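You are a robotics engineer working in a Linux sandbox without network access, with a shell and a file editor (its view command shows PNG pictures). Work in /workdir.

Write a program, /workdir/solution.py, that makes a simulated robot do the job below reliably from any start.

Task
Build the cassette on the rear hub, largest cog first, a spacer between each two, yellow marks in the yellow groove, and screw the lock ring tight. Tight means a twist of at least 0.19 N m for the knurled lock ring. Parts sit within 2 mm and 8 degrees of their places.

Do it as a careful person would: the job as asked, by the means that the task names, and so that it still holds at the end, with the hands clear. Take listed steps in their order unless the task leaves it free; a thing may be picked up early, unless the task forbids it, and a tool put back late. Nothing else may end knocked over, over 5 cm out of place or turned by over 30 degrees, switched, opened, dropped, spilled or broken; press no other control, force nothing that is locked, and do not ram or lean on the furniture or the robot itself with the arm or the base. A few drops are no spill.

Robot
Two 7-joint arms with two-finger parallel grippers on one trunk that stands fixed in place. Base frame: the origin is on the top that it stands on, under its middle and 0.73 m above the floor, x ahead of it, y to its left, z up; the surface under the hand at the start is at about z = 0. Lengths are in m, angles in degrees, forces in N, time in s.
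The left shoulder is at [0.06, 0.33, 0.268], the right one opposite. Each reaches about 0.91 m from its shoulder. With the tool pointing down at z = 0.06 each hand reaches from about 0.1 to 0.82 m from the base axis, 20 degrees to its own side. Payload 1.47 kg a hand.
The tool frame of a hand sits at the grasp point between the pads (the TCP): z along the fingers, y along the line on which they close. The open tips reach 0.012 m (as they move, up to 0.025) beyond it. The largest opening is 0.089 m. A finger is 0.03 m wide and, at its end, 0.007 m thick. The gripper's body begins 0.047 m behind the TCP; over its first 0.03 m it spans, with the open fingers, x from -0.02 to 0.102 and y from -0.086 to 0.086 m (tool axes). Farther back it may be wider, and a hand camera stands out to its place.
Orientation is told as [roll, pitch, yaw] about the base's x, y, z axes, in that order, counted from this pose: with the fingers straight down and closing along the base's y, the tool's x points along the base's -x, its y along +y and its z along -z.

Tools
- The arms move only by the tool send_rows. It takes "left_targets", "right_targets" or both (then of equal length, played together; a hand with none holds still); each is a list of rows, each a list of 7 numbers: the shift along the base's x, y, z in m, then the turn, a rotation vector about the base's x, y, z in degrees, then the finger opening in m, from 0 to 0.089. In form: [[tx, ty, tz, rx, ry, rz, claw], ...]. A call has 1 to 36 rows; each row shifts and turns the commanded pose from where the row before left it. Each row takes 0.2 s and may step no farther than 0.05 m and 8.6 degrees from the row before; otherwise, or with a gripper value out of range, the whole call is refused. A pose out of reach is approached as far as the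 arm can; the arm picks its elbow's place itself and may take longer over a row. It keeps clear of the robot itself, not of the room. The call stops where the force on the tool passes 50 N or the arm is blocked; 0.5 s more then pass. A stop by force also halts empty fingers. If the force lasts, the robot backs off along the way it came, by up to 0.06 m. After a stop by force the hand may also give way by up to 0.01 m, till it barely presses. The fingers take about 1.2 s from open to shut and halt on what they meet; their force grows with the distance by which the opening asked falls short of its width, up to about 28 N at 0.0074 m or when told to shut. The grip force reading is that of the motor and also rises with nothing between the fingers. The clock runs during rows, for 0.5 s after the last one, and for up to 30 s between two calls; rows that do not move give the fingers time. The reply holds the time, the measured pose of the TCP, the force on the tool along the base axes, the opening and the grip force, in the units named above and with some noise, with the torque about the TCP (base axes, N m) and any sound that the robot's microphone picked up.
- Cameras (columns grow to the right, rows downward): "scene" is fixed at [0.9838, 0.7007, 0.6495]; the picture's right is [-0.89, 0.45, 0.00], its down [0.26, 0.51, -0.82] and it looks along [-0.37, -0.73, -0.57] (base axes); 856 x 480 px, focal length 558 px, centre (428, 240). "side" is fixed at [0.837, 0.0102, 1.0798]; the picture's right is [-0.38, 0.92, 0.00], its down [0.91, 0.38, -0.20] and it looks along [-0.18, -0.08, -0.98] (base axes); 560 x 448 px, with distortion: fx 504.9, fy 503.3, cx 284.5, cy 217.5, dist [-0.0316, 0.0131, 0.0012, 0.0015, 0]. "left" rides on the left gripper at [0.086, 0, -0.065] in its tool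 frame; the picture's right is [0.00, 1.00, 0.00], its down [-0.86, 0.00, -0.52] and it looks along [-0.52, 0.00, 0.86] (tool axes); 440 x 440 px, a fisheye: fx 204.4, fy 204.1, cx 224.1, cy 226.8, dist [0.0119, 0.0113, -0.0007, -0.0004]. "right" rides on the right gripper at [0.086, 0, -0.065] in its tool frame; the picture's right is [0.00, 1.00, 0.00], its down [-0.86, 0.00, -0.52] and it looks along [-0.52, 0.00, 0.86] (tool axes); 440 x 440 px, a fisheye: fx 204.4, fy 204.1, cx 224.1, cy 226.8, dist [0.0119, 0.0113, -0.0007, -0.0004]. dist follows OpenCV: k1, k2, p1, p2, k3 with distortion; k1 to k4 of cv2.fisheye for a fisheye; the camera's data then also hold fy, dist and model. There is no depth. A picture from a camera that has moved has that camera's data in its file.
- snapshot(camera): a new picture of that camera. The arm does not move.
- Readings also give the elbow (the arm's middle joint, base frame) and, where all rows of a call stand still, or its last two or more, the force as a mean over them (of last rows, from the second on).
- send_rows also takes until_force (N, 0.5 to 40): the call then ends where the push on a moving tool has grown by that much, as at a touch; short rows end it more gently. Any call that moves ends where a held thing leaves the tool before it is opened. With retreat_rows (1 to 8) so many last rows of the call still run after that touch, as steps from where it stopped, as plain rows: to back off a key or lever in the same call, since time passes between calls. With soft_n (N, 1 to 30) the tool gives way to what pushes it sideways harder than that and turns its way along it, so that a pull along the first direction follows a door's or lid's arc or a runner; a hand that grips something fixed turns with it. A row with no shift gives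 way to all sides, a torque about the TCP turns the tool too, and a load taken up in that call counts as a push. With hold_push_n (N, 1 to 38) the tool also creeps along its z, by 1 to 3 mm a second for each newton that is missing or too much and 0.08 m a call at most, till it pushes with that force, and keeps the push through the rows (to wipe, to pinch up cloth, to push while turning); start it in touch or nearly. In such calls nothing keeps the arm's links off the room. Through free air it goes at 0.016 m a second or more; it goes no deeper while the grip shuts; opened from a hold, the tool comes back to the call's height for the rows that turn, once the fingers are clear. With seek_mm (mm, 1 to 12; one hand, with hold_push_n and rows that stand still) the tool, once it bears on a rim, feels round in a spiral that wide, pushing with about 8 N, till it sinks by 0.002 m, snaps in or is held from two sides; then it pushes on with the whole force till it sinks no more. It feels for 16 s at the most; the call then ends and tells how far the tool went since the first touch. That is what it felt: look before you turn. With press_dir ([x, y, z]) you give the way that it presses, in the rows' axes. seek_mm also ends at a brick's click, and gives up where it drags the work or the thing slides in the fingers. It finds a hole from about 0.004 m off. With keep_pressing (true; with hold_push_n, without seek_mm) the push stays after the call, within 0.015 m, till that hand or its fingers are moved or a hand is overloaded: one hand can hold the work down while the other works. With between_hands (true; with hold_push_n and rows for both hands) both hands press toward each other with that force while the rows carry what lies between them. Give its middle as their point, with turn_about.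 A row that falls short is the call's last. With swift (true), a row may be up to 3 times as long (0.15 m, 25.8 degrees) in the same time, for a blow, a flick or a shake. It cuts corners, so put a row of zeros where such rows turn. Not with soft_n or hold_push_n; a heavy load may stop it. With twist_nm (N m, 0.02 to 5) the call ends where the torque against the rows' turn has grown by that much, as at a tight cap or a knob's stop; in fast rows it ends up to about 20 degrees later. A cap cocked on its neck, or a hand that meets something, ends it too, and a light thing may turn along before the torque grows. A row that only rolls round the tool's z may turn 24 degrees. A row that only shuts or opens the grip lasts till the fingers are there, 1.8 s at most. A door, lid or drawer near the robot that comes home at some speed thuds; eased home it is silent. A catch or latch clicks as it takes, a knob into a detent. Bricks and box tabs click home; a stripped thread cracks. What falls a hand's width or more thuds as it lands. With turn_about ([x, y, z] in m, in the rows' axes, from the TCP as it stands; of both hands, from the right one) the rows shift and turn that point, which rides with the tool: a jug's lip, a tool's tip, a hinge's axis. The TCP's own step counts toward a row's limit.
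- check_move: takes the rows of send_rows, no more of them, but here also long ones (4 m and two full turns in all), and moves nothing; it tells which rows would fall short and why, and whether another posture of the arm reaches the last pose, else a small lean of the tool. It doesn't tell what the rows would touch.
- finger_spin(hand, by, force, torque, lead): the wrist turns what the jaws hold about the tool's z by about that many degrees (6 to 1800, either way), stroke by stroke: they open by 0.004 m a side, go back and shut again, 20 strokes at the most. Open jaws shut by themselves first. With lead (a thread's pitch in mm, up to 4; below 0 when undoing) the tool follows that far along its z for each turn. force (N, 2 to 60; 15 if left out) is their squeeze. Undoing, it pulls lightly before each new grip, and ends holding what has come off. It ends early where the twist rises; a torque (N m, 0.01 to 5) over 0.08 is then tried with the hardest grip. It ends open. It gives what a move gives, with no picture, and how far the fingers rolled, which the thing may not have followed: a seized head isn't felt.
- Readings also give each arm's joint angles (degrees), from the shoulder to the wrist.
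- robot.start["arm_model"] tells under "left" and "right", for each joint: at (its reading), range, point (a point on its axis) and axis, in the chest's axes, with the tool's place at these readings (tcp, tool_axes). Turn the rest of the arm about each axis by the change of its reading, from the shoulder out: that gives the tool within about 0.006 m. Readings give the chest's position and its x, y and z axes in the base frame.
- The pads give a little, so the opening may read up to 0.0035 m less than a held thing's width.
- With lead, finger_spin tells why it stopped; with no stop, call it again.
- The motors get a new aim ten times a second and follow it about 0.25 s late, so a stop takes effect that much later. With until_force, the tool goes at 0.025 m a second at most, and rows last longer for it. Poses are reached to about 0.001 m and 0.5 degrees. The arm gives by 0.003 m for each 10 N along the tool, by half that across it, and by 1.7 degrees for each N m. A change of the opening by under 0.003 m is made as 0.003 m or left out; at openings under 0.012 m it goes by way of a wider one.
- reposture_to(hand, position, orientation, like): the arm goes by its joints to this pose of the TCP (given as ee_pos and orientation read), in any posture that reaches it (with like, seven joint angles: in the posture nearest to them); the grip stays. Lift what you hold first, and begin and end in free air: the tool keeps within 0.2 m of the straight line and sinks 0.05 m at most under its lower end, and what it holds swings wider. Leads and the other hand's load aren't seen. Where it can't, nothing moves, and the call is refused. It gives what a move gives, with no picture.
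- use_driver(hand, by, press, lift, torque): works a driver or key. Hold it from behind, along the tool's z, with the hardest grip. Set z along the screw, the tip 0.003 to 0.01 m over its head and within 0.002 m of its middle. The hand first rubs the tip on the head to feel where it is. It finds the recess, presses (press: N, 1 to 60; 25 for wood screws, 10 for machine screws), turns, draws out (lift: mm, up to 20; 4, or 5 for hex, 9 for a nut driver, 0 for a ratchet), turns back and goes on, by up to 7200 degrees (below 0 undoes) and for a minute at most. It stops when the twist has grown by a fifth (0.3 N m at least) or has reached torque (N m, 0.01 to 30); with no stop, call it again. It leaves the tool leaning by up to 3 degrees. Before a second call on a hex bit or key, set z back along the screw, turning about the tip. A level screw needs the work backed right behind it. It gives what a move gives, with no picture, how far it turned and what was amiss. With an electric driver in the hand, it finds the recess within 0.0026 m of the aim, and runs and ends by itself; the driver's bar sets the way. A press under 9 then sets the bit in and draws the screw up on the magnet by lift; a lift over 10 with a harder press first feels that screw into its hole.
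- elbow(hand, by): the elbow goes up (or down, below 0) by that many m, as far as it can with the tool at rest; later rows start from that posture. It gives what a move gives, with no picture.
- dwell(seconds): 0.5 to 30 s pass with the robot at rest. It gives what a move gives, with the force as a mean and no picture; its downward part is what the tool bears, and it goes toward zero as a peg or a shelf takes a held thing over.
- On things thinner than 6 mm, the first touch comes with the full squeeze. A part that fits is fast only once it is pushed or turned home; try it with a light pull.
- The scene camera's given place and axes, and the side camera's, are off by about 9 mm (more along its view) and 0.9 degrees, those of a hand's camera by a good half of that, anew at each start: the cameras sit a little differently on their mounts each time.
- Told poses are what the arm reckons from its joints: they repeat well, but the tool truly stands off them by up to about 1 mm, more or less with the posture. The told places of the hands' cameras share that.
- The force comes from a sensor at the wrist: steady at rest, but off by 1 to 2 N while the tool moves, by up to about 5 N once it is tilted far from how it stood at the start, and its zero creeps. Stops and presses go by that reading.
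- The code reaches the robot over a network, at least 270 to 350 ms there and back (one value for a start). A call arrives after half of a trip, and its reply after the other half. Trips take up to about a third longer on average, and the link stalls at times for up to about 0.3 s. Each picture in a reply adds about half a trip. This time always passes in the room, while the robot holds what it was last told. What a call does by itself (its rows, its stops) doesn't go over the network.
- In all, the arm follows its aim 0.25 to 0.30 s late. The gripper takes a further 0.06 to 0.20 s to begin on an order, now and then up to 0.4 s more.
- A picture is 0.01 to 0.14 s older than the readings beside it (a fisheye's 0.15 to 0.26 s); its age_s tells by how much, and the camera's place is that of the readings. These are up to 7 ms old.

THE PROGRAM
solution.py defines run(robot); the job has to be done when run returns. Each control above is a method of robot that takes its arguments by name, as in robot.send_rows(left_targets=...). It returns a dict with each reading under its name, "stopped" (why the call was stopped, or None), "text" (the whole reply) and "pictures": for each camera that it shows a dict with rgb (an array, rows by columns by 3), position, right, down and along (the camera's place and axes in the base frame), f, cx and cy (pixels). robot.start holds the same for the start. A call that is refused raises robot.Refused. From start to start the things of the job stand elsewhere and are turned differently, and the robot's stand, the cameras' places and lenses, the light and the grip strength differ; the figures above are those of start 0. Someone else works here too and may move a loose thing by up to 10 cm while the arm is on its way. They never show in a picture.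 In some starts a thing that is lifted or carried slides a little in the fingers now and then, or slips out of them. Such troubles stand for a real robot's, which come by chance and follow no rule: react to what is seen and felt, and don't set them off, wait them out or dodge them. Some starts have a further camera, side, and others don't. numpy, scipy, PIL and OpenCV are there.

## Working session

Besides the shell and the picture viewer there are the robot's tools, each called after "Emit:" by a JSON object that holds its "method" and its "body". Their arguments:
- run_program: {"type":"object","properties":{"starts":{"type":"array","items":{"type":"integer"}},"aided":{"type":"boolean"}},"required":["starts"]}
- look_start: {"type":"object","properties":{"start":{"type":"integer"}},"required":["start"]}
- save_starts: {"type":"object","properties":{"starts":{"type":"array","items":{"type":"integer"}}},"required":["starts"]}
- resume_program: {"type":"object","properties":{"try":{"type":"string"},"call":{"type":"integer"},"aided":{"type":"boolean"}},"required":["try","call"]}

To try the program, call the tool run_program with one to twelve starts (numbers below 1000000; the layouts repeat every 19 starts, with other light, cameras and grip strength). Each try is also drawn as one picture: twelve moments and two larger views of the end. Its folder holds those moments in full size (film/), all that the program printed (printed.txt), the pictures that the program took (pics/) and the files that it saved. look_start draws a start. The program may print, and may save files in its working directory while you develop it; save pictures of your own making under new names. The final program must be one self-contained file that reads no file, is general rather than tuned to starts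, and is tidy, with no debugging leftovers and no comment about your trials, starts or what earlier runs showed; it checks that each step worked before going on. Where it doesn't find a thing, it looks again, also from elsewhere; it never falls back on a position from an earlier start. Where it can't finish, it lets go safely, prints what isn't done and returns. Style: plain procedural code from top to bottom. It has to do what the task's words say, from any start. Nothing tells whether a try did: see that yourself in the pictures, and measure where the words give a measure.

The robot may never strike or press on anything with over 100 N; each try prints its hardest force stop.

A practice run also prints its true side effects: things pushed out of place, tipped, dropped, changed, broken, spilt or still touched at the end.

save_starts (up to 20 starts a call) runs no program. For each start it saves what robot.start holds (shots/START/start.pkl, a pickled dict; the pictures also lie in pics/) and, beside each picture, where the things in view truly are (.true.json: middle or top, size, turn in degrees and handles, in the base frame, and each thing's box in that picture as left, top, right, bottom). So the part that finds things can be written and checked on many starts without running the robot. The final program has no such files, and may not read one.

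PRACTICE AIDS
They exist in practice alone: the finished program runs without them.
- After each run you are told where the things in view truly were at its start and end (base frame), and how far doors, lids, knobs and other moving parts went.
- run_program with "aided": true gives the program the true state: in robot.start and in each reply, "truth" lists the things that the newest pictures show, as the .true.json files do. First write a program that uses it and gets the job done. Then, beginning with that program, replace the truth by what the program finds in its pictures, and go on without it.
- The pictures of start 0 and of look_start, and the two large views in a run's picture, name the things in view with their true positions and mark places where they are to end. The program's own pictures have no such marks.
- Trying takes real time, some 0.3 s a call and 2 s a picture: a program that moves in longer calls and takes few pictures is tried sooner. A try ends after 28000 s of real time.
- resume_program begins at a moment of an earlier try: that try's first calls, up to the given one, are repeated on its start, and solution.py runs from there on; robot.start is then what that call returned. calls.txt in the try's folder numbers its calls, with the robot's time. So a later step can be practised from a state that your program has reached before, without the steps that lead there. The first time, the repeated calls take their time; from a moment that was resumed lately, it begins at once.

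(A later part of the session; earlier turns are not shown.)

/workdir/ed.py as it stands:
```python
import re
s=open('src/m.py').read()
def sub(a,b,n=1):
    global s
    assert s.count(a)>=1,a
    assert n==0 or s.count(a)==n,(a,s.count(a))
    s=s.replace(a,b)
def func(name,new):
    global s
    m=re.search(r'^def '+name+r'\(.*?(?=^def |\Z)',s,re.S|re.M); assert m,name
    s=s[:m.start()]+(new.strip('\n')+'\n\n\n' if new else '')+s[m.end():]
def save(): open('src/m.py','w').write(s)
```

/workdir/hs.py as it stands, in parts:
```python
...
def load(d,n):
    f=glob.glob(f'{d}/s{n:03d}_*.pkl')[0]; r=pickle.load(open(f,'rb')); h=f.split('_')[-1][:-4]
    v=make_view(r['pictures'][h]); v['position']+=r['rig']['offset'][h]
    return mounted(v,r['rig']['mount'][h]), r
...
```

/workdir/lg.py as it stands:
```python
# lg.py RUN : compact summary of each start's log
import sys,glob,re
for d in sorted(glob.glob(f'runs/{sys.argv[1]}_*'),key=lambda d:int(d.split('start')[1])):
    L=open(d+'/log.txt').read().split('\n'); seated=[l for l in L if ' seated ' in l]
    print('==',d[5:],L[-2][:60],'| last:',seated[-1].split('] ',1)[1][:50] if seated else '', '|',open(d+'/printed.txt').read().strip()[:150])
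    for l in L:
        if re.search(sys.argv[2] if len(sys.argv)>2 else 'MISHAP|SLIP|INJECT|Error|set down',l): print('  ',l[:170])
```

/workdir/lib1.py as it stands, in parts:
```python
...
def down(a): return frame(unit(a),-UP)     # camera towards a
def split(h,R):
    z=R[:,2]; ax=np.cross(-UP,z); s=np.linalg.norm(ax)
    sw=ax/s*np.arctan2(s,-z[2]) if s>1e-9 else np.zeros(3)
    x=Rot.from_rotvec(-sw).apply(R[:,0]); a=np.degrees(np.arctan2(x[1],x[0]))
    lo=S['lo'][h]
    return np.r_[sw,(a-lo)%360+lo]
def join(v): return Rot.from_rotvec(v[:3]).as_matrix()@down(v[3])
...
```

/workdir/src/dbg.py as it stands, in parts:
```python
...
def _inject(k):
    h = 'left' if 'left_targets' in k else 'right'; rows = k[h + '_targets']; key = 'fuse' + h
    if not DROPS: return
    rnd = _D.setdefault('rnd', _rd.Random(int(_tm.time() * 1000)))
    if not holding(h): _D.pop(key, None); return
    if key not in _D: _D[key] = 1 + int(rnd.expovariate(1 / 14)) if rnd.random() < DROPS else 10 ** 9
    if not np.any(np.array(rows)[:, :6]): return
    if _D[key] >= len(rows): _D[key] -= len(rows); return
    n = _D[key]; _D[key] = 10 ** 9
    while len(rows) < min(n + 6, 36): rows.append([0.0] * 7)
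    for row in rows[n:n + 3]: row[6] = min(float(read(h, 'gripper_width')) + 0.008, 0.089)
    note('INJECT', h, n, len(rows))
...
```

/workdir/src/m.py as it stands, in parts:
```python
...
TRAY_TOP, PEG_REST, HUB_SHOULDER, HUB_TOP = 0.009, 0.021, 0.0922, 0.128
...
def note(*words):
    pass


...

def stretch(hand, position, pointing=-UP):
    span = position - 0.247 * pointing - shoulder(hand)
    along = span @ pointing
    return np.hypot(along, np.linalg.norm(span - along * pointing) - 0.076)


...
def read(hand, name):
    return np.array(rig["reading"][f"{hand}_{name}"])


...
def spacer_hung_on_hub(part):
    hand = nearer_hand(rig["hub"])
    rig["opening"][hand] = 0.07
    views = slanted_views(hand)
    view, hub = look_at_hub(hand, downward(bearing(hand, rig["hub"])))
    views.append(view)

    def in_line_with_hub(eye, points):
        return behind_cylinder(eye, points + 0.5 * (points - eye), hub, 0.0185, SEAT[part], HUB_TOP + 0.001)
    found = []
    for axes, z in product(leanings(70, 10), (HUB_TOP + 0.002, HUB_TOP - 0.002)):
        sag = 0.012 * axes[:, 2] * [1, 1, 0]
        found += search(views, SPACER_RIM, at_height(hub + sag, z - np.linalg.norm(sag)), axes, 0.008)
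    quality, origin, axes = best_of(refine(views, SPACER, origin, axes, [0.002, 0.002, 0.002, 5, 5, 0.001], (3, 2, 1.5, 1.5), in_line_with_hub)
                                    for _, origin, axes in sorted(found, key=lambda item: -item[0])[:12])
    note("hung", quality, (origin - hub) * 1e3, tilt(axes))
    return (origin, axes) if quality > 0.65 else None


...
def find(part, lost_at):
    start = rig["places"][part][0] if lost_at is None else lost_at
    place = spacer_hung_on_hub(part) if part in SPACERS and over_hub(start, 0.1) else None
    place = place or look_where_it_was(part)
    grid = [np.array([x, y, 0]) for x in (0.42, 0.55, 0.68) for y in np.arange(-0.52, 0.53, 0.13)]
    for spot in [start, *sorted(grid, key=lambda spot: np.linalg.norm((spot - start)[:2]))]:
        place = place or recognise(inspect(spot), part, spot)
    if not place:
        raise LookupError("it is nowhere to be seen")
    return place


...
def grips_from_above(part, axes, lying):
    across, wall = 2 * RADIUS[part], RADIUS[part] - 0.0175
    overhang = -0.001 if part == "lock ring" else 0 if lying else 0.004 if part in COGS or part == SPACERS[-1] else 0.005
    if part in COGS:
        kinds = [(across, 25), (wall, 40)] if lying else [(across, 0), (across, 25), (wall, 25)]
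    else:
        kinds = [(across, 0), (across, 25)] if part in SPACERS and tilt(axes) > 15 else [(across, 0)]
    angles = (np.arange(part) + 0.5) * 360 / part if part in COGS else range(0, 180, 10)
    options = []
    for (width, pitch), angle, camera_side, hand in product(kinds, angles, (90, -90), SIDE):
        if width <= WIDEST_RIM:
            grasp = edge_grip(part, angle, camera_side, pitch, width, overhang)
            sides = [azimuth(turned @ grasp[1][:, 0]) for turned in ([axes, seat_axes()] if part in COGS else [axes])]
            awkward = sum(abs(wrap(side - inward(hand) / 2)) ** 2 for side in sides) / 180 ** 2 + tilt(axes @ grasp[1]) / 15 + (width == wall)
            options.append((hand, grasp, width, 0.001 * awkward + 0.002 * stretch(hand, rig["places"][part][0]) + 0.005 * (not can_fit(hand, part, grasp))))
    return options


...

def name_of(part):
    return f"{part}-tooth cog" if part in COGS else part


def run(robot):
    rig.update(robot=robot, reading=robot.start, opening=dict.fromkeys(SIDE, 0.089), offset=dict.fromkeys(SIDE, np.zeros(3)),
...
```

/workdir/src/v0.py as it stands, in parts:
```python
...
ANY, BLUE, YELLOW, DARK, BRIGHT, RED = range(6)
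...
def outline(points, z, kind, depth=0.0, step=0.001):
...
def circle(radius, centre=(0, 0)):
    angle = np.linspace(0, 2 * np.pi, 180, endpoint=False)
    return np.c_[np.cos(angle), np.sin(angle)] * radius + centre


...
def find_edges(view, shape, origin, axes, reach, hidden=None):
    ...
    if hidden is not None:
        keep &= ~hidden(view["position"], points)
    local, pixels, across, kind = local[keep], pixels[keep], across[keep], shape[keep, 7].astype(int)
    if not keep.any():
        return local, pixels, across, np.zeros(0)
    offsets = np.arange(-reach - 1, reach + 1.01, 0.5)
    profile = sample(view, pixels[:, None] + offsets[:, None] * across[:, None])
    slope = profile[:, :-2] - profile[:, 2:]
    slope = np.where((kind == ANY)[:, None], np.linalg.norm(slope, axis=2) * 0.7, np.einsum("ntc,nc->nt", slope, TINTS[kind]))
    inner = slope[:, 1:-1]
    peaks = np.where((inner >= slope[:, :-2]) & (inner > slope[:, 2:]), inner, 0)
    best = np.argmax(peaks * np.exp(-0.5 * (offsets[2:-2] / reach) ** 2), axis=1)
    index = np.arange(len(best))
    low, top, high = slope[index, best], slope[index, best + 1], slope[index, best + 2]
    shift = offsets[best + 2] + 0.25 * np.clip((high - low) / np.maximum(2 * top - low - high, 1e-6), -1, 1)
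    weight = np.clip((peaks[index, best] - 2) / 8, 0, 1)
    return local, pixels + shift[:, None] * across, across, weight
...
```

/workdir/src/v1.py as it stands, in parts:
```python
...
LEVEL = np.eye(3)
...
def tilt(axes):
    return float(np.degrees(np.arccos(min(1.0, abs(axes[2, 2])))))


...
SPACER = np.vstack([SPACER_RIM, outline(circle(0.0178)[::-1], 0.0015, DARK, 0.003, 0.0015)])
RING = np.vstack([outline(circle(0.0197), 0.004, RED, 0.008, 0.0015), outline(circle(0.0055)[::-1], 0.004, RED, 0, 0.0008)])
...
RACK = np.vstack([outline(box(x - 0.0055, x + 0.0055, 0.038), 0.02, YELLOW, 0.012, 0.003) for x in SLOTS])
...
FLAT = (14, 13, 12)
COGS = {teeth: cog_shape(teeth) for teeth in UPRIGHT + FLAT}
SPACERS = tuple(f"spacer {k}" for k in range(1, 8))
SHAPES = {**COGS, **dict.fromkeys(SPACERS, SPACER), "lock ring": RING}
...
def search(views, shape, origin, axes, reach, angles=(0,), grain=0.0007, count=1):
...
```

```bash
cd /workdir && python3 lg.py 026 'MISHAP|INJECT|Error|set down|hung|EMPTY|rise short' | cut -c1-150 | awk 'BEGIN{c=0} /^==/{c=0} {c++; if(c<32) print}'
```

```text
== 026_start30 [1388s c602 p118] real 2893.30 | last: seated 12 0.838 [0.17 0.2  0.88] 0.526 -0.424 | 
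   [819s c380 p71] INJECT at hub [-2.3   0.36  0.  ]
   [819s c380 p71] MISHAP spacer 5 dropped at hub
   [842s c393 p76] hung 0.568 [ -1.37   0.6  123.7 ] 21.98
== 026_start49 [1106s c483 p125] real 1468.90 | last: seated 21 0.157 [0.05 0.35 2.63] 0.32 -0.828 | Stopped at the 21-tooth cog: it would not go into
   [363s c176 p41] INJECT at hub [ 3.28 -2.89  0.  ]
   [363s c176 p41] MISHAP spacer 2 dropped at hub
   [385s c189 p46] hung 0.969 [  4.72  -3.56 122.15] 44.82
   [482s c232 p52] INJECT left 3 11
   [487s c234 p52] MISHAP 21 the part slipped out of the left hand
   [596s c257 p59] MISHAP 21 neither hand can get at it
   [628s c267 p62] MISHAP 21 neither hand can get at it
   [649s c277 p65] MISHAP 21 neither hand can get at it
   [671s c287 p68] MISHAP 21 neither hand can get at it
   [692s c297 p71] MISHAP 21 neither hand can get at it
   [722s c307 p74] MISHAP 21 neither hand can get at it
   [743s c318 p77] MISHAP 21 neither hand can get at it
   [762s c328 p80] MISHAP 21 neither hand can get at it
   [782s c338 p83] MISHAP 21 neither hand can get at it
   [804s c348 p86] MISHAP 21 neither hand can get at it
   [825s c358 p89] MISHAP 21 neither hand can get at it
   [846s c369 p92] MISHAP 21 neither hand can get at it
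   [865s c379 p95] MISHAP 21 neither hand can get at it
   [894s c389 p98] MISHAP 21 neither hand can get at it
   [917s c399 p101] MISHAP 21 neither hand can get at it
   [937s c409 p104] MISHAP 21 neither hand can get at it
   [960s c420 p107] MISHAP 21 neither hand can get at it
   [982s c430 p110] MISHAP 21 neither hand can get at it
   [1004s c440 p113] MISHAP 21 neither hand can get at it
   [1028s c450 p116] MISHAP 21 neither hand can get at it
   [1050s c460 p119] MISHAP 21 neither hand can get at it
   [1071s c471 p122] MISHAP 21 neither hand can get at it
   [1092s c481 p125] MISHAP 21 neither hand can get at it
== 026_start54 [1563s c701 p145] real 3183.80 | last: seated 12 0.927 [ 0.26 -0.03  0.64] 0.381 0.302 | 
   [167s c80 p21] EMPTY test spacer 1
   [175s c86 p24] hung 0.0827 [  3.65   0.28 123.1 ] 40.05
   [217s c106 p28] INJECT at hub [-1.54 -1.14  0.  ]
   [217s c106 p28] MISHAP spacer 1 dropped at hub
   [241s c119 p33] hung 0.969 [ -1.47  -1.89 123.8 ] 30.08
   [537s c253 p53] EMPTY test spacer 3
   [544s c259 p56] hung 0.137 [  2.45   2.49 122.72] 51.24
   [707s c334 p68] EMPTY test spacer 4
   [714s c340 p71] hung 0.141 [ -1.78   3.67 127.68] 31.48
   [868s c408 p82] EMPTY test spacer 5
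   [875s c414 p85] hung 0.107 [  2.15   1.82 122.05] 20.58
   [934s c442 p90] INJECT at hub [-0.07 -2.65  0.  ]
   [934s c442 p90] MISHAP spacer 5 dropped at hub
   [957s c455 p95] hung 0.803 [  0.22  -3.43 124.75] 26.16
   [998s c472 p96] MISHAP spacer 5 the part slipped out of the left hand
   [1024s c486 p101] hung 0.992 [  0.16   0.01 122.62] 10.61
   [1137s c541 p111] EMPTY test spacer 6
   [1145s c547 p114] hung 0.13 [  1.79  -1.27 123.03] 31.11
   [1249s c594 p124] INJECT right 1 7
   [1253s c596 p124] MISHAP 13 the part slipped out of the right hand
== 026_start55 [1468s c631 p126] real 3056.72 | last: seated 12 0.818 [-0.35  0.01  1.19] 0.199 0.201 | 
   [232s c108 p26] INJECT at hub [-0.51  2.24  0.  ]
   [232s c108 p26] MISHAP spacer 1 dropped at hub
   [256s c121 p31] hung 0.758 [ -0.96   1.63 123.04] 25.42
   [394s c180 p39] EMPTY test spacer 2
   [410s c188 p42] hung 0.118 [  3.56  -2.44 120.47] 40.61
   [572s c259 p54] EMPTY test spacer 3
   [586s c267 p57] hung 0.15 [  2.88  -3.82 121.78] 51.94
   [927s c419 p83] INJECT at hub [-0.05 -2.84  0.  ]
   [927s c419 p83] MISHAP spacer 5 dropped at hub
   [950s c432 p88] hung 0.665 [ -1.26  -2.86 123.32] 27.75
== 026_start56 [1428s c611 p119] real 3166.11 | last: seated 12 0.694 [-0.06 -0.21  1.44] 0.377 0.325 | 
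   [380s c173 p37] INJECT at hub [-5.33  0.63  0.  ]
   [380s c173 p37] MISHAP spacer 2 dropped at hub
   [404s c186 p42] hung 0.883 [ -5.27   2.22 121.91] 45.31
   [995s c450 p87] INJECT at hub [-4.08  0.9   0.  ]
   [995s c450 p87] MISHAP spacer 6 dropped at hub
   [1017s c463 p92] hung 0.767 [ -2.64   0.85 125.67] 17.18
   [1218s c552 p108] INJECT at hub [0.5  1.32 0.  ]
   [1218s c552 p108] MISHAP spacer 7 dropped at hub
== 026_start58 [1118s c433 p118] real 1707.87 | last: seated spacer 3 0.0843 0.0521 | Stopped at the spacer 3: it is nowhere to be seen. Not fitted: s
   [225s c107 p26] INJECT at hub [-1.48  1.71  0.  ]
   [225s c107 p26] MISHAP spacer 1 dropped at hub
   [247s c120 p31] hung 0.848 [ -1.     1.91 124.04] 27.65
   [590s c272 p55] INJECT at hub [-3.47  2.27  0.  ]
   [590s c272 p55] MISHAP spacer 3 dropped at hub
   [613s c286 p60] hung 0.56 [ -4.77   1.72 122.16] 43.82
== 026_start59 [921s c450 p151] real 1193.96 | last: seated spacer 2 0.105 0.127 | Stopped at the spacer 2: it would not go into its place. Not fitted
   [354s c166 p36] INJECT at hub [3.61 2.25 0.  ]
   [354s c166 p36] MISHAP spacer 2 dropped at hub
   [376s c179 p41] hung 0.969 [  6.7   -0.05 122.1 ] 49.36
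   [376s c179 p41] MISHAP spacer 2 neither hand can get at it
   [402s c191 p46] hung 0.841 [  6.14   0.71 122.62] 46.55
   [402s c191 p46] MISHAP spacer 2 neither hand can get at it
   [425s c203 p51] hung 0.816 [  7.08   0.3  122.19] 49.51
   [425s c203 p51] MISHAP spacer 2 neither hand can get at it
   [447s c215 p56] hung 0.941 [  6.2    0.28 122.06] 47.03
   [447s c215 p56] MISHAP spacer 2 neither hand can get at it
   [472s c227 p61] hung 0.908 [  6.89  -0.01 121.85] 49.51
   [472s c227 p61] MISHAP spacer 2 neither hand can get at it
   [496s c239 p66] hung 0.795 [  7.04   0.51 122.68] 49.55
   [496s c239 p66] MISHAP spacer 2 neither hand can get at it
   [524s c252 p71] hung 0.908 [  7.07  -0.03 122.37] 50.57
   [524s c252 p71] MISHAP spacer 2 neither hand can get at it
   [546s c264 p76] hung 0.978 [  6.62   0.18 122.07] 48.75
   [546s c264 p76] MISHAP spacer 2 neither hand can get at it
   [569s c276 p81] hung 0.868 [  6.83  -0.02 122.13] 49.81
   [569s c276 p81] MISHAP spacer 2 neither hand can get at it
   [594s c288 p86] hung 0.965 [  6.63   0.27 122.14] 48.56
   [594s c288 p86] MISHAP spacer 2 neither hand can get at it
   [620s c301 p91] hung 0.683 [  7.46   0.15 122.63] 51.39
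   [620s c301 p91] MISHAP spacer 2 neither hand can get at it
   [644s c313 p96] hung 0.962 [  6.49   0.15 122.22] 49.45
   [644s c313 p96] MISHAP spacer 2 neither hand can get at it
   [672s c325 p101] hung 0.829 [  7.33   0.02 122.53] 50.34
   [672s c325 p101] MISHAP spacer 2 neither hand can get at it
   [694s c337 p106] hung 0.947 [  6.32   0.21 122.16] 48.22
   [694s c337 p106] MISHAP spacer 2 neither hand can get at it
== 026_start61 [1377s c607 p120] real 2973.12 | last: seated 12 0.908 [ 0.2  -0.18  0.55] 0.596 0.204 | 
   [343s c166 p36] INJECT at hub [ 2.02 -5.06  0.  ]
   [343s c166 p36] MISHAP spacer 2 dropped at hub
   [364s c179 p41] hung 0.963 [  1.04  -6.31 121.55] 46.60
   [702s c332 p65] INJECT at hub [ 2.63 -1.31  0.  ]
   [702s c332 p65] MISHAP spacer 4 dropped at hub
   [723s c345 p70] hung 0.808 [  3.98  -0.96 122.66] 36.94
   [1216s c577 p116] MISHAP lock ring the part is no longer there
```

```bash
cd /workdir && cat > tmp.py <<'EOF'
from ed import *
sub('''[(across, 0), (across, 25)] if part in SPACERS and tilt(axes) > 15 else [(across, 0)]''','''[(across, pitch) for pitch in (0, 25, 40) if pitch == 0 or part in SPACERS and tilt(axes) > pitch - 10]''')
sub('return (origin, axes) if quality > 0.65 else None','return (origin, axes) if quality > 0.4 else None')
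save()
EOF
python3 tmp.py; cat > t.py <<'EOF'
from hs import *
for d in sorted(glob.glob('runs/02[2-6]_*')):
    L=open(d+'/log.txt').read().split('\n')
    hs_=[l for l in L if 'hub survey right' in l and int(re.search(r' p(\d+)\]',l)[1])<35]
    fi=[l for l in L if ' find 28' in l]
    if not hs_ or not fi: continue
    k0=int(re.search(r' p(\d+)\]',fi[0])[1])-7
    try: v,r=load(d,k0)
    except Exception as e: continue
    q=search([v], RACK, np.array([0.55, -0.25, 0]), LEVEL, 0.2, range(-60, 60, 4), 0.0025,count=2)
    vl,_=load(d,k0+5)
    ql=search([vl], RACK, np.array([0.55, 0.25, 0]), LEVEL, 0.2, range(-60, 60, 4), 0.0025)[0]
    vp,_=load(d,k0+4)
    bore = np.vstack([outline(circle(0.0172), 0.001, ANY, 0, 0.002), outline(circle(0.0145), 0.001, YELLOW, 0, 0.002)])
    spots = search([vp], bore, np.array([0.55, -0.2, PEG_REST + 0.001]), LEVEL, 0.22, grain=0.0015, count=6)
    found = [[search([vp], COGS[teeth], spot, LEVEL, 0.004, range(0, 360, 4), 0.001)[0] for teeth in FLAT] for _, spot, _ in spots]
    fl=[round(found[a][b][0],2) for a,b in zip(*linear_sum_assignment([[-s for s,_,_ in row] for row in found]))]
    sp=search([vl], SPACER, np.array([0.55, 0.28, PEG_REST + 0.0015]), LEVEL, 0.25, grain=0.0015, count=8)
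    rg=search([vl], RING, np.array([0.55, 0.28, TRAY_TOP + 0.004]), LEVEL, 0.25, grain=0.0015,count=2)
    print(d[5:],k0,'rack %.2f %.2f none %.2f'%(q[0][0],q[1][0],ql[0]),'flat',fl,'rest %.2f'%sorted(max(s for s,_,_ in row) for row in found)[2],'sp7 %.2f sp8 %.2f'%(sp[6][0],sp[7][0]),'ring %.2f %.2f'%(rg[0][0],rg[1][0]))
EOF
timeout 550 python3 t.py
```

```text
022_start20 11 rack 0.43 0.23 none 0.15 flat [0.63, 0.5, 0.43] rest 0.22 sp7 0.58 sp8 0.23 ring 0.83 0.27
022_start29 11 rack 0.44 0.21 none 0.12 flat [0.54, 0.51, 0.56] rest 0.18 sp7 0.58 sp8 0.23 ring 0.81 0.17
022_start30 11 rack 0.45 0.22 none 0.13 flat [0.55, 0.62, 0.61] rest 0.19 sp7 0.57 sp8 0.18 ring 0.87 0.22
022_start31 11 rack 0.53 0.29 none 0.16 flat [0.55, 0.52, 0.47] rest 0.21 sp7 0.54 sp8 0.17 ring 0.83 0.23
022_start32 11 rack 0.40 0.23 none 0.13 flat [0.61, 0.53, 0.53] rest 0.20 sp7 0.51 sp8 0.16 ring 0.83 0.21
022_start33 11 rack 0.41 0.22 none 0.15 flat [0.53, 0.51, 0.51] rest 0.18 sp7 0.63 sp8 0.26 ring 0.90 0.17
022_start34 11 rack 0.41 0.24 none 0.14 flat [0.57, 0.59, 0.5] rest 0.19 sp7 0.53 sp8 0.20 ring 0.85 0.22
022_start35 11 rack 0.42 0.26 none 0.14 flat [0.61, 0.58, 0.55] rest 0.21 sp7 0.58 sp8 0.22 ring 0.89 0.21
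022_start36 11 rack 0.33 0.18 none 0.14 flat [0.56, 0.66, 0.61] rest 0.22 sp7 0.58 sp8 0.25 ring 0.84 0.17
022_start37 11 rack 0.38 0.29 none 0.14 flat [0.56, 0.58, 0.53] rest 0.19 sp7 0.67 sp8 0.26 ring 0.89 0.18
022_start41 11 rack 0.37 0.19 none 0.15 flat [0.52, 0.64, 0.56] rest 0.21 sp7 0.67 sp8 0.31 ring 0.90 0.20
022_start44 11 rack 0.43 0.20 none 0.19 flat [0.64, 0.62, 0.61] rest 0.17 sp7 0.63 sp8 0.35 ring 0.87 0.23
023_start20 11 rack 0.43 0.23 none 0.14 flat [0.63, 0.49, 0.49] rest 0.22 sp7 0.59 sp8 0.24 ring 0.82 0.26
023_start30 16 rack 0.43 0.27 none 0.13 flat [0.57, 0.61, 0.58] rest 0.19 sp7 0.57 sp8 0.17 ring 0.86 0.22
023_start36 11 rack 0.35 0.20 none 0.15 flat [0.54, 0.68, 0.6] rest 0.23 sp7 0.58 sp8 0.25 ring 0.85 0.17
023_start45 11 rack 0.54 0.29 none 0.14 flat [0.55, 0.49, 0.54] rest 0.21 sp7 0.60 sp8 0.24 ring 0.79 0.16
023_start46 11 rack 0.32 0.16 none 0.13 flat [0.5, 0.45, 0.51] rest 0.17 sp7 0.58 sp8 0.29 ring 0.85 0.37
023_start47 11 rack 0.42 0.25 none 0.15 flat [0.54, 0.61, 0.51] rest 0.18 sp7 0.66 sp8 0.27 ring 0.90 0.21
023_start48 11 rack 0.40 0.17 none 0.14 flat [0.47, 0.49, 0.53] rest 0.19 sp7 0.66 sp8 0.33 ring 0.89 0.19
023_start49 11 rack 0.46 0.24 none 0.13 flat [0.49, 0.55, 0.53] rest 0.18 sp7 0.61 sp8 0.23 ring 0.87 0.17
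023_start50 11 rack 0.57 0.30 none 0.15 flat [0.52, 0.54, 0.52] rest 0.22 sp7 0.60 sp8 0.22 ring 0.83 0.18
023_start51 11 rack 0.35 0.20 none 0.13 flat [0.55, 0.61, 0.49] rest 0.21 sp7 0.63 sp8 0.28 ring 0.87 0.25
023_start52 11 rack 0.35 0.21 none 0.14 flat [0.53, 0.49, 0.53] rest 0.16 sp7 0.57 sp8 0.23 ring 0.85 0.16
023_start53 11 rack 0.35 0.21 none 0.14 flat [0.56, 0.51, 0.53] rest 0.20 sp7 0.63 sp8 0.29 ring 0.89 0.19
025_start30 11 rack 0.44 0.22 none 0.15 flat [0.56, 0.62, 0.58] rest 0.19 sp7 0.58 sp8 0.17 ring 0.90 0.24
025_start45 11 rack 0.54 0.29 none 0.15 flat [0.5, 0.51, 0.54] rest 0.19 sp7 0.60 sp8 0.23 ring 0.82 0.17
025_start49 11 rack 0.47 0.24 none 0.14 flat [0.49, 0.58, 0.55] rest 0.18 sp7 0.64 sp8 0.23 ring 0.89 0.18
025_start50 11 rack 0.58 0.30 none 0.15 flat [0.56, 0.52, 0.55] rest 0.21 sp7 0.61 sp8 0.23 ring 0.83 0.19
025_start54 11 rack 0.51 0.28 none 0.14 flat [0.54, 0.55, 0.58] rest 0.22 sp7 0.60 sp8 0.22 ring 0.86 0.19
025_start55 11 rack 0.36 0.17 none 0.15 flat [0.6, 0.52, 0.58] rest 0.20 sp7 0.62 sp8 0.25 ring 0.88 0.18
025_start56 16 rack 0.42 0.22 none 0.19 flat [0.56, 0.53, 0.54] rest 0.16 sp7 0.61 sp8 0.29 ring 0.88 0.21
025_start58 11 rack 0.46 0.23 none 0.15 flat [0.6, 0.47, 0.56] rest 0.24 sp7 0.58 sp8 0.23 ring 0.85 0.27
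025_start59 11 rack 0.39 0.20 none 0.14 flat [0.5, 0.57, 0.54] rest 0.19 sp7 0.58 sp8 0.19 ring 0.90 0.28
025_start60 11 rack 0.39 0.21 none 0.14 flat [0.51, 0.56, 0.5] rest 0.23 sp7 0.52 sp8 0.17 ring 0.85 0.17
026_start30 11 rack 0.44 0.27 none 0.14 flat [0.55, 0.63, 0.62] rest 0.20 sp7 0.58 sp8 0.16 ring 0.90 0.23
026_start49 16 rack 0.45 0.24 none 0.15 flat [0.49, 0.55, 0.53] rest 0.20 sp7 0.65 sp8 0.24 ring 0.87 0.17
026_start54 11 rack 0.51 0.28 none 0.14 flat [0.56, 0.54, 0.57] rest 0.20 sp7 0.59 sp8 0.21 ring 0.87 0.19
026_start55 11 rack 0.37 0.18 none 0.15 flat [0.56, 0.55, 0.59] rest 0.20 sp7 0.62 sp8 0.25 ring 0.87 0.18
026_start56 11 rack 0.42 0.21 none 0.14 flat [0.52, 0.52, 0.47] rest 0.19 sp7 0.62 sp8 0.30 ring 0.86 0.19
026_start58 11 rack 0.45 0.23 none 0.14 flat [0.61, 0.46, 0.52] rest 0.25 sp7 0.56 sp8 0.23 ring 0.82 0.26
026_start59 11 rack 0.41 0.20 none 0.14 flat [0.52, 0.58, 0.55] rest 0.19 sp7 0.54 sp8 0.19 ring 0.90 0.27
026_start61 11 rack 0.44 0.24 none 0.16 flat [0.58, 0.59, 0.54] rest 0.19 sp7 0.63 sp8 0.24 ring 0.91 0.25
```

```bash
cd /workdir && cp src/m.py old/m026.py && cp src/v0.py src/v1.py old/ && cat > src/a.py <<'EOF'
"""Build a cassette on a rear hub and screw its lock ring tight.

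Everything is located with the two hand cameras, by fitting outlines of the parts to the pictures. The large cogs stand in a
rack: the right hand takes each by its faces and passes it to the left one, which slides it level onto the hub. The small
cogs, the spacers and the lock ring lie flat and are taken from above by their rims.

Lengths are in m and angles in degrees. A place is (origin, axes), with the axes as columns in the base frame; a cog's x axis
runs through its yellow mark. A grasp is the place of the tool in the frame of the part that it holds. A RuntimeError is a
mishap after which the step is tried again; a LookupError ends the job.
"""
from itertools import product

import cv2
import numpy as np
from numpy.lib.stride_tricks import sliding_window_view
from scipy.optimize import linear_sum_assignment
from scipy.spatial.transform import Rotation

UP = np.array([0.0, 0.0, 1.0])
LEVEL = np.eye(3)

# The robot.
SIDE = {"left": 1, "right": -1}
OTHER = {"left": "right", "right": "left"}
TOOL_DOWN = np.diag([-1.0, 1.0, -1.0])
POSTURE = [-20, 8, 15, 100, 0, 73, 0]  # joint angles with the elbow up and the wrist in the middle of its range
ARM_LENGTH = 0.637  # the farthest that the wrist gets from the shoulder
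CAMERA_OUT = 0.086  # from the TCP to the hand camera, along the tool's x
OPENINGS = [0, 0.02, 0.04, 0.05, 0.06, 0.07, 0.089]
FINGER_REACH = [0.0247, 0.0253, 0.0243, 0.0232, 0.0213, 0.0188, 0.0125]  # of the tips beyond the TCP, at those openings
WIDEST_RIM = 0.08

# The parts; cogs are named by their number of teeth.
UPRIGHT = (28, 24, 21, 18, 16)
FLAT = (14, 13, 12)
SPACERS = tuple(f"spacer {k}" for k in range(1, 8))
ORDER = [part for pair in zip(UPRIGHT + FLAT, (*SPACERS, "lock ring")) for part in pair]
TOOTH = np.array([[0, 1.6], [0.07, 1.4], [0.2, -1.0], [0.3, -2.65], [0.4, -3.65], [0.5, -3.9]])  # share of a pitch, height in mm
SLOT_PITCH = 0.052

# Heights above the top.
TRAY_TOP, PEG_REST, HUB_SHOULDER, HUB_TOP = 0.009, 0.021, 0.0922, 0.128
SEAT = {part: HUB_SHOULDER + 0.0047 * (k // 2) + 0.0018 * (k % 2) for k, part in enumerate(ORDER[:-1])} | {"lock ring": HUB_TOP}
RING_GRIP = 0.1555
TRAVEL = 0.18

# What marks an edge: any contrast, or a tint on its inner side.
ANY, BLUE, YELLOW, DARK, BRIGHT, RED = range(6)
TINTS = np.array([[0, 0, 0], [-1, 0, 1], [0.6, 0.4, -1], [-0.4, -0.4, -0.4], [0.4, 0.4, 0.4], [1, -0.7, -0.3]], np.float32)

rig = {}  # the robot, its last reading and all that is known of the scene


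# ---------------------------------------------------------------- Geometry

def heading(angle):
    return np.array([np.cos(np.radians(angle)), np.sin(np.radians(angle)), 0.0])


def azimuth(direction):
    return float(np.degrees(np.arctan2(direction[1], direction[0])))


def turn(vector):
    return Rotation.from_rotvec(vector, degrees=True).as_matrix()


def wrap(angle, period=360.0):
    return (angle + period / 2) % period - period / 2


def at_height(position, z):
    return np.r_[position[:2], z]


def tilt(axes):
    return float(np.degrees(np.arccos(min(1.0, abs(axes[2, 2])))))


def frame(x, z):
    return np.column_stack([x, np.cross(z, x), z])


def leanings(limit, step):
    """Axes that lean to all sides by up to the limit, about a step apart."""
    return [turn(angle * heading(side)) for angle in np.arange(0, limit + 1, step)
            for side in np.linspace(0, 360, max(1, round(360 * np.sin(np.radians(angle)) / step)), endpoint=False)]


def patch(origin, axes, half_x, half_y, step=0.003):
    """Points that cover a rectangle."""
    x, y = np.meshgrid(*(np.linspace(-half, half, int(2 * half / step) + 2) for half in (half_x, half_y)))
    return origin + x.reshape(-1, 1) * axes[:, 0] + y.reshape(-1, 1) * axes[:, 1]


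def disc(origin, radius):
    points = patch(origin, LEVEL, radius, radius)
    return points[np.linalg.norm(points - origin, axis=1) <= radius]


def behind_cylinder(eye, points, centre, radius, low, high):
    """Which points an upright cylinder hides from the eye."""
    ray = eye - points
    climb = np.where(np.abs(ray[:, 2]) < 1e-6, 1e-6, ray[:, 2])
    limits = np.clip(np.sort([(low - points[:, 2]) / climb, (high - points[:, 2]) / climb], axis=0), 0, 1)
    offset = points[:, :2] - centre[:2]
    nearest = np.clip(-(offset * ray[:, :2]).sum(axis=1) / ((ray[:, :2] ** 2).sum(axis=1) + 1e-12), *limits)
    return (limits[1] > limits[0]) & (np.linalg.norm(offset + nearest[:, None] * ray[:, :2], axis=1) < radius)


def best_of(scored):
    return max(scored, key=lambda item: item[0])


# ---------------------------------------------------------------- Shapes

def circle(radius, centre=(0, 0)):
    angle = np.linspace(0, 2 * np.pi, 180, endpoint=False)
    return np.c_[np.cos(angle), np.sin(angle)] * radius + centre


def box(x0, x1, half):
    return np.array([[x0, -half], [x1, -half], [x1, half], [x0, half]])


def outline(corners, z, kind, depth, step):
    """Edge points along a polygon, one a row: position, outward normal, depth of the wall below, kind of edge."""
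    closed = np.vstack([corners, corners[:1]])
    along = np.r_[0, np.cumsum(np.linalg.norm(np.diff(closed, axis=0), axis=1))]
    count = int(along[-1] / step)
    at = (np.arange(count) + 0.5) * along[-1] / count
    before, here, after = (np.column_stack([np.interp((at + shift) % along[-1], along, column) for column in closed.T])
                           for shift in (-step / 2, 0, step / 2))
    chord = after - before
    length = np.linalg.norm(chord, axis=1)
    ones = np.ones(count)
    rows = np.c_[here, z * ones, chord[:, 1] / length, -chord[:, 0] / length, 0 * ones, depth * ones, kind * ones]
    return rows[length > 0.95 * step]


def tip_radius(teeth):
    return 0.00635 / np.sin(np.pi / teeth) + 0.002


def cog_shape(teeth):
    """Teeth, splined bore, yellow mark and, on the larger cogs, a ring of holes."""
    tip = tip_radius(teeth)
    angle = np.arange(0, 360, 0.25)
    rays = np.c_[np.cos(np.radians(angle)), np.sin(np.radians(angle))]
    rim = tip - 0.002 + 0.001 * np.interp(np.abs(wrap(angle * teeth / 360, 1)), *TOOTH.T)
    bore = np.where((np.abs(wrap(angle, 40)) < 7.5) | (np.abs(wrap(angle)) < 11.5), 0.0166, 0.0178)
    edges = [outline(rays * rim[:, None], 0.001, ANY, 0.002, 0.0012),
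             outline((rays * bore[:, None])[::-1], 0.001, ANY, 0.002, 0.0008),
             outline(box(0.0165, min(0.027, tip - 0.0063), 0.0026), 0.001, YELLOW, 0, 0.0006)]
    hole = min(0.0059, (tip - 0.0322) / 2)
    if hole > 0.002:
        edges += [outline(circle(hole, heading(20 + 40 * k)[:2] * (tip - 0.0088 - hole))[::-1], 0.001, ANY, 0.002, 0.0015)
                  for k in range(9)]
    return np.vstack(edges)


PLATE = outline(box(-0.065, 0.065, 0.065), 0.010, BLUE, 0, 0.005)
HUB_END = np.vstack([outline(circle(0.00605), 0.1353, BRIGHT, 0, 0.001), outline(box(0.0088, 0.015, 0.00275), 0.1278, YELLOW, 0, 0.001)])
HUB = np.vstack([PLATE, outline(circle(0.028), 0.0857, ANY, 0.002, 0.002), HUB_END])
RACK = np.vstack([outline(box(x - 0.0055, x + 0.0055, 0.038), 0.02, YELLOW, 0.012, 0.003) for x in SLOT_PITCH * np.arange(-2, 3)])
PEG_IN_BORE = np.vstack([outline(circle(0.0172), 0.001, ANY, 0, 0.002), outline(circle(0.0145), 0.001, YELLOW, 0, 0.002)])
SPACER_RIM = outline(circle(0.0208), 0.0015, DARK, 0.003, 0.0015)
SPACER = np.vstack([SPACER_RIM, outline(circle(0.0178)[::-1], 0.0015, DARK, 0.003, 0.0015)])
RING = np.vstack([outline(circle(0.0197), 0.004, RED, 0.008, 0.0015), outline(circle(0.0055)[::-1], 0.004, RED, 0, 0.0008)])
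COGS = {teeth: cog_shape(teeth) for teeth in UPRIGHT + FLAT}
SHAPES = {**COGS, **dict.fromkeys(SPACERS, SPACER), "lock ring": RING}
RADIUS = {part: float(np.linalg.norm(shape[:, :2], axis=1).max()) for part, shape in SHAPES.items()}
THICKNESS = {part: 2 * float(shape[0, 2]) for part, shape in SHAPES.items()}


# ---------------------------------------------------------------- Pictures

def make_view(picture):
    return {"image": cv2.GaussianBlur(picture["rgb"].astype(np.float32), (0, 0), 0.6),
            "position": np.array(picture["position"], float),
            "axes": Rotation.from_matrix([picture["right"], picture["down"], picture["along"]]).as_matrix(),
            "focal": np.array([picture["f"], picture["fy"]]),
            "centre": np.array([picture["cx"], picture["cy"]]),
            "dist": np.array(picture["dist"], float)}


def mounted(view, mount):
    """The view, corrected for the shift and turn of its camera on the mount."""
    return dict(view, position=view["position"] + mount[:3] @ view["axes"], axes=turn(mount[3:6]) @ view["axes"])


def project(view, points):
    local = (points - view["position"]) @ view["axes"].T
    radius = np.hypot(local[..., 0], local[..., 1]) + 1e-12
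    angle = np.arctan2(radius, local[..., 2])
    bent = angle * np.polyval([*view["dist"][3::-1], 1.0], angle ** 2)
    return view["centre"] + view["focal"] * local[..., :2] * (bent / radius)[..., None]


def in_picture(view, pixels):
    size = np.array(view["image"].shape[1::-1])
    return (np.linalg.norm(pixels - view["centre"], axis=-1) < 232) & ((pixels > 3) & (pixels < size - 4)).all(axis=-1)


def sample(view, pixels):
    pixels = pixels.astype(np.float32)
    return cv2.remap(view["image"], pixels[..., 0], pixels[..., 1], cv2.INTER_CUBIC, borderMode=cv2.BORDER_REPLICATE)


def rectify(view, origin, axes, half, grain):
    """The picture laid onto a plane, and which of its cells are in sight."""
    ticks = np.arange(-half, half + 1) * grain
    pixels = project(view, origin + ticks[None, :, None] * axes[:, 0] + ticks[:, None, None] * axes[:, 1])
    return sample(view, pixels), in_picture(view, pixels)


def edge_field(image, seen, kind):
    """The direction of the edges of one kind; for edges without a sign its angle is doubled."""
    dx, dy = (cv2.Sobel(image, cv2.CV_32F, *order, scale=1 / 8) * seen[..., None] for order in ((1, 0), (0, 1)))
    if kind == ANY:
        field = np.dstack([(dx * dx - dy * dy).sum(axis=2), 2 * (dx * dy).sum(axis=2)])
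        field /= (dx * dx + dy * dy).sum(axis=2, keepdims=True) + 12
    else:
        field = -np.dstack([dx @ TINTS[kind], dy @ TINTS[kind]])
        field /= np.sqrt((field ** 2).sum(axis=2, keepdims=True) + 60)
    return cv2.GaussianBlur(field, (0, 0), 0.7)


def search(views, shape, origin, axes, reach, angles=(0,), grain=0.0007, count=1):
    """Slide and spin a shape within its plane; give the best (score, origin, axes) at distinct spots."""
    size, span = int(np.linalg.norm(shape[:, :2], axis=1).max() / grain) + 2, int(reach / grain)
    kinds = np.unique(shape[:, 7]).astype(int)
    planes = [rectify(view, origin + shape[:, 2].mean() * axes[:, 2], axes, size + span, grain) for view in views]
    field = np.mean([np.dstack([edge_field(*plane, kind) for kind in kinds]) for plane in planes], axis=0)
    windows = sliding_window_view(np.ascontiguousarray(field.transpose(2, 0, 1)), (2 * span + 1,) * 2, axis=(1, 2))
    layer = 2 * np.searchsorted(kinds, shape[:, 7])
    best, best_angle = np.full(windows.shape[3:], -1.0), np.zeros(windows.shape[3:])
    for angle in angles:
        spin = np.exp(1j * np.radians(angle))
        cell, normal = shape[:, :2] @ [1, 1j] * spin / grain + size * (1 + 1j), shape[:, 3:5] @ [1, 1j] * spin
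        normal = np.where(shape[:, 7] == ANY, normal ** 2, 2 * normal).astype(np.complex64)
        row, column = np.rint(cell.imag).astype(int), np.rint(cell.real).astype(int)
        scores = np.tensordot(normal.real, windows[layer, row, column], 1) + np.tensordot(normal.imag, windows[layer + 1, row, column], 1)
        scores /= np.abs(normal).sum()
        best_angle[scores > best] = angle
        best = np.maximum(best, scores)
    found = []
    for _ in range(count):
        _, score, _, peak = cv2.minMaxLoc(best)
        found.append((score, origin + axes[:, :2] @ (np.array(peak) - span) * grain, axes @ turn(best_angle[peak[::-1]] * UP)))
        cv2.circle(best, peak, size, -1, -1)
    return found


def find_edges(view, shape, origin, axes, reach, hidden):
    """For each visible edge point: its place on the shape, the picture's edge within reach pixels, its normal and its weight."""
    normals = shape[:, 3:6] @ axes.T
    facing = ((view["position"] - origin - shape[:, :3] @ axes.T) * normals).sum(axis=1) > 0
    local = shape[:, :3] - (shape[:, 6] * facing)[:, None] * UP
    local[:, 2] *= np.sign((view["position"] - origin) @ axes[:, 2])
    points = origin + local @ axes.T
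    pixels = project(view, points)
    tangent = project(view, points + 1e-4 * np.cross(axes[:, 2], normals)) - pixels
    across = tangent[:, ::-1] * [1, -1] / np.linalg.norm(tangent, axis=1)[:, None]
    across *= np.sign(((project(view, points + 1e-4 * normals) - pixels) * across).sum(axis=1))[:, None]
    keep = in_picture(view, pixels)
    if hidden is not None:
        keep &= ~hidden(view["position"], points)
    local, pixels, across, kind = local[keep], pixels[keep], across[keep], shape[keep, 7].astype(int)
    if not keep.any():
        return local, pixels, across, np.zeros(0)
    offsets = np.arange(-reach - 1, reach + 1.01, 0.5)
    profile = sample(view, pixels[:, None] + offsets[:, None] * across[:, None])
    slope = profile[:, :-2] - profile[:, 2:]
    slope = np.where((kind == ANY)[:, None], np.linalg.norm(slope, axis=2) * 0.7, np.einsum("ntc,nc->nt", slope, TINTS[kind]))
    inner = slope[:, 1:-1]
    peaks = np.where((inner >= slope[:, :-2]) & (inner > slope[:, 2:]), inner, 0)
    best = np.argmax(peaks * np.exp(-0.5 * (offsets[2:-2] / reach) ** 2), axis=1)
    index = np.arange(len(best))
    low, top, high = slope[index, best], slope[index, best + 1], slope[index, best + 2]
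    shift = offsets[best + 2] + 0.25 * np.clip((high - low) / np.maximum(2 * top - low - high, 1e-6), -1, 1)
    return local, pixels + shift[:, None] * across, across, np.clip((peaks[index, best] - 2) / 8, 0, 1)


def misses(sightings, edges):
    return np.concatenate([((project(view, origin + local @ axes.T) - found) * across).sum(axis=1)
                           for (view, _, origin, axes), (local, found, across, _) in zip(sightings, edges)])


def fit_edges(scene, guess, spread, reaches, hidden):
    """Robust least squares for x, where scene(x) lists (view, shape, origin, axes); give x and the share of edges that agree."""
    guess, spread = np.array(guess, float), np.array(spread, float)
    x = guess.copy()
    for reach in reaches:
        edges = [find_edges(*sighting, reach, hidden) for sighting in scene(x)]
        weight = np.concatenate([edge[3] for edge in edges])
        miss = misses(scene(x), edges)
        slopes = np.array([(misses(scene(x + step), edges) - miss) / 0.01 for step in np.diag(0.01 * spread)]).T
        change = np.zeros(len(x))
        for scale in np.geomspace(reach, max(0.3, reach / 5), 8):
            trust = weight / (1 + ((miss + slopes @ change) / scale) ** 2) ** 2
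            change = -np.linalg.solve(slopes.T @ (trust[:, None] * slopes) + np.eye(len(x)),
                                      slopes.T @ (trust * miss) + (x - guess) / spread)
        x += change * spread
    return x, float((weight * (np.abs(miss + slopes @ change) < 0.6)).sum() / max(len(miss), 30))


def refine(views, shape, origin, axes, spread, reaches=(2.5, 1.5, 1.5), hidden=None):
    """Fit a shape's place; spread says how far it may shift along and turn about its own axes. Give (quality, origin, axes)."""
    def scene(x):
        return [(view, shape, origin + axes @ x[:3], axes @ turn(x[3:])) for view in views]
    x, quality = fit_edges(scene, np.zeros(6), spread, reaches, hidden)
    return (quality, *scene(x)[0][2:])


def match(views, part, origin, axes, reach, spin, depth, lean):
    """Find a part near where it is expected."""
    if part not in COGS:
        spin = 0
    _, origin, axes = search(views, SHAPES[part], origin, axes, reach, np.arange(-spin, spin + 0.1, 1.5), max(0.0007, reach / 14))[0]
    return refine(views, SHAPES[part], origin, axes, [0.002, 0.002, depth, lean, lean, 3 if spin else 0.001])


def yellow_marks(views, centre, reach, count):
    """The points in space on which small yellow spots of all views agree best."""
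    grain, heights = 0.001, np.arange(0, 0.135, 0.003)
    half = int(reach / grain)
    layers = []
    for z in heights:
        spots = []
        for image, seen in (rectify(view, at_height(centre, z), LEVEL, half, grain) for view in views):
            tint = (image[..., :2].min(axis=2) - image[..., 2]) / (image[..., 0] + 30)
            spots.append(seen * (cv2.GaussianBlur(tint, (0, 0), 1.5) - 0.7 * cv2.GaussianBlur(tint, (0, 0), 5)))
        layers.append(np.min(spots, axis=0))
    layers = np.array(layers)
    best, marks = layers.max(axis=0), []
    for _ in range(count):
        column, row = cv2.minMaxLoc(best)[3]
        marks.append(at_height(centre + grain * np.array([column - half, row - half, 0]), heights[layers[:, row, column].argmax()]))
        cv2.circle(best, (column, row), 12, -1, -1)
    return marks


def round_spots(views, part, centre, reach, count):
    """The likeliest middles of a spacer or the lock ring, at any height."""
    found = [item for z in np.arange(0.002, 0.145, 0.004)
             for item in search(views, SHAPES[part], at_height(centre, z), LEVEL, reach, grain=0.0012, count=count)]
    spots = []
    for _, origin, _ in sorted(found, key=lambda item: -item[0]):
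        if all(np.linalg.norm((origin - spot)[:2]) > 0.015 for spot in spots):
            spots.append(origin)
    return spots[:count]


def landmark(part):
    """The point by which a lost part is spotted: a cog's yellow mark, else the middle."""
    return np.array([min(0.0217, RADIUS[part] / 2 + 0.005) if part in COGS else 0, 0, 0])


def place_around(views, part, seed):
    """The best place, at any lean, of a part that has its landmark near the seed."""
    shape, grain, cog = SHAPES[part].copy(), max(0.0008, RADIUS[part] / 35), part in COGS
    shape[:, :3] -= landmark(part)
    spins, depths, reach = (range(0, 360, 3), (0,), 0.004) if cog else ((0,), (-0.008, -0.004, 0, 0.004, 0.008), 0.008)
    found = [search(views, shape, seed + depth * UP, axes, reach, spins, grain)[0]
             for axes, depth in product(leanings(90 if cog else 60, 10), depths)]
    spins, spread = range(-4, 5, 2) if cog else (0,), [0.002, 0.002, 0.003, 4, 4, 3 if cog else 0.001]
    fits = []
    for _, origin, axes in sorted(found, key=lambda item: -item[0])[:4]:
        _, origin, axes = best_of(search(views, shape, origin + depth * axes[:, 2], axes @ lean, 0.003, spins, grain)[0]
                                  for lean, depth in product(leanings(8, 4), (-0.003, 0, 0.003)))
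        fits.append(refine(views, SHAPES[part], origin - axes @ landmark(part), axes, spread, (3, 2, 1.5, 1.5)))
    return best_of(fits)


def fit_hub(views, centre, slack, loaded):
    """Fit the hub and the camera's mount together. Give the worst view's quality, the mount, the middle and the groove's azimuth."""
    _, centre, axes = search(views[:1], PLATE, centre, LEVEL, 0.04, range(0, 90, 3), 0.002)[0]
    groove = max((azimuth(axes[:, 0]) + quarter for quarter in (0, 90, 180, 270)),
                 key=lambda angle: search(views[:1], HUB_END, centre, turn(angle * UP), 0.015)[0][0])

    def hidden(eye, points):
        offset, z = points[:, :2] - centre[:2], points[:, 2]
        near_side = ((eye - points)[:, :2] * offset).sum(axis=1) > 0.02 * np.linalg.norm(offset, axis=1)
        return np.where(z > 0.132, near_side, behind_cylinder(eye, points, centre, 0.0075, 0.12, 0.136)
                        | (z < 0.1) & behind_cylinder(eye, points, centre, 0.021, 0.07, 0.13)
                        | (z < 0.05) & behind_cylinder(eye, points, centre, 0.031, 0.01, 0.09)
                        | (z < 0.09) & loaded & behind_cylinder(eye, points, centre, 0.06, 0.092, 0.1))

    def scene(x):
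        return [(mounted(view, x), HUB, np.r_[x[6:8], 0], turn(x[8] * UP)) for view in views]
    spread = np.r_[slack * np.array([0.005, 0.005, 0.01, 0.6, 0.6, 0.6]), 0.01, 0.01, 3]
    x, _ = fit_edges(scene, np.r_[np.zeros(6), centre[:2], groove], spread, (20, 14, 8, 4, 2, 1.5, 1.5), hidden)
    worst = min(refine([view], *rest, [0.0005, 0.0005, 1e-5, 0.001, 0.001, 0.1], (1.5,), hidden)[0] for view, *rest in scene(x))
    return worst, x[:6], np.r_[x[6:8], 0], float(wrap(x[8]))


EOF
cat > src/b.py <<'EOF'
# ---------------------------------------------------------------- Arms

def downward(camera_side, pitch=0):
    """Tool axes that point down, with the camera toward an azimuth and raised by the pitch."""
    return turn(-pitch * heading(camera_side + 90)) @ frame(heading(camera_side), -UP)


def inward(hand):
    return -90 * SIDE[hand]


def finger_reach(opening):
    return float(np.interp(opening, OPENINGS, FINGER_REACH))


def shoulder(hand):
    return np.array([0.06, 0.33 * SIDE[hand], 0.268])


def bearing(hand, position):
    return azimuth(position - shoulder(hand))


def stretch(hand, position, pointing=-UP):
    """How far the wrist has to be from the shoulder."""
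    span = position - 0.247 * pointing - shoulder(hand)
    along = span @ pointing
    return np.hypot(along, np.linalg.norm(span - along * pointing) - 0.076)


def nearer_hand(position):
    return min(SIDE, key=lambda hand: stretch(hand, position))


def swing_and_twist(tool):
    """A tool's lean from straight down as a rotation vector, then the azimuth of its camera without that lean."""
    hinge = np.cross(-UP, tool[:, 2])
    sine = np.linalg.norm(hinge)
    swing = hinge / max(sine, 1e-9) * np.degrees(np.arctan2(sine, -tool[2, 2]))
    return np.r_[swing, azimuth(turn(-swing) @ tool[:, 0])]


def can_reach(hand, position, tool):
    wrist = wrap(swing_and_twist(tool)[3] - bearing(hand, position))
    return stretch(hand, position, tool[:, 2]) < ARM_LENGTH and abs(wrist) < 145


def within_reach(hand, position, pointing=-UP):
    for _ in range(60):
        if stretch(hand, position, pointing) > ARM_LENGTH:
            position = position - 0.005 * heading(bearing(hand, position - 0.247 * pointing))
    return position


def reading(hand, name):
    return np.array(rig["reading"][f"{hand}_{name}"])


def pose(hand):
    turned = Rotation.from_euler("xyz", reading(hand, "orientation"), degrees=True).as_matrix()
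    return reading(hand, "ee_pos") + rig["offset"][hand], turned @ TOOL_DOWN


def holding(hand):
    return rig["opening"][hand] == 0 and reading(hand, "gripper_width") > 0.0008 and reading(hand, "finger_force") > 5


def send(hand, steps, **options):
    """Play steps (shift and turn) at the hand's present opening; give the reason for a stop, if any."""
    for first in range(0, len(steps), 36):
        rows = [[*map(float, step), rig["opening"][hand]] for step in steps[first:first + 36]]
        rig["reading"] = rig["robot"].send_rows(**{hand + "_targets": rows}, **options)
        if rig["reading"]["stopped"]:
            break
    return rig["reading"]["stopped"]


def path(hand, position, tool, stride):
    """Steps along a straight line, turning the way round that keeps the last joint within its range."""
    here, now = pose(hand)
    start, end = swing_and_twist(now), swing_and_twist(tool)
    wrist = reading(hand, "joint angles")[6]
    twist = wrap(end[3] - start[3])
    if abs(twist) > 20:
        sweep = wrap(bearing(hand, position) - bearing(hand, here))
        twist = sweep + SIDE[hand] * (wrap(wrist + SIDE[hand] * (twist - sweep)) - wrist)
    end[3] = start[3] + twist
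    angle = np.linalg.norm(end[:3] - start[:3]) + abs(twist)
    count = int(max(1, np.ceil(np.linalg.norm(position - here) / stride), np.ceil(angle / 8.4)))
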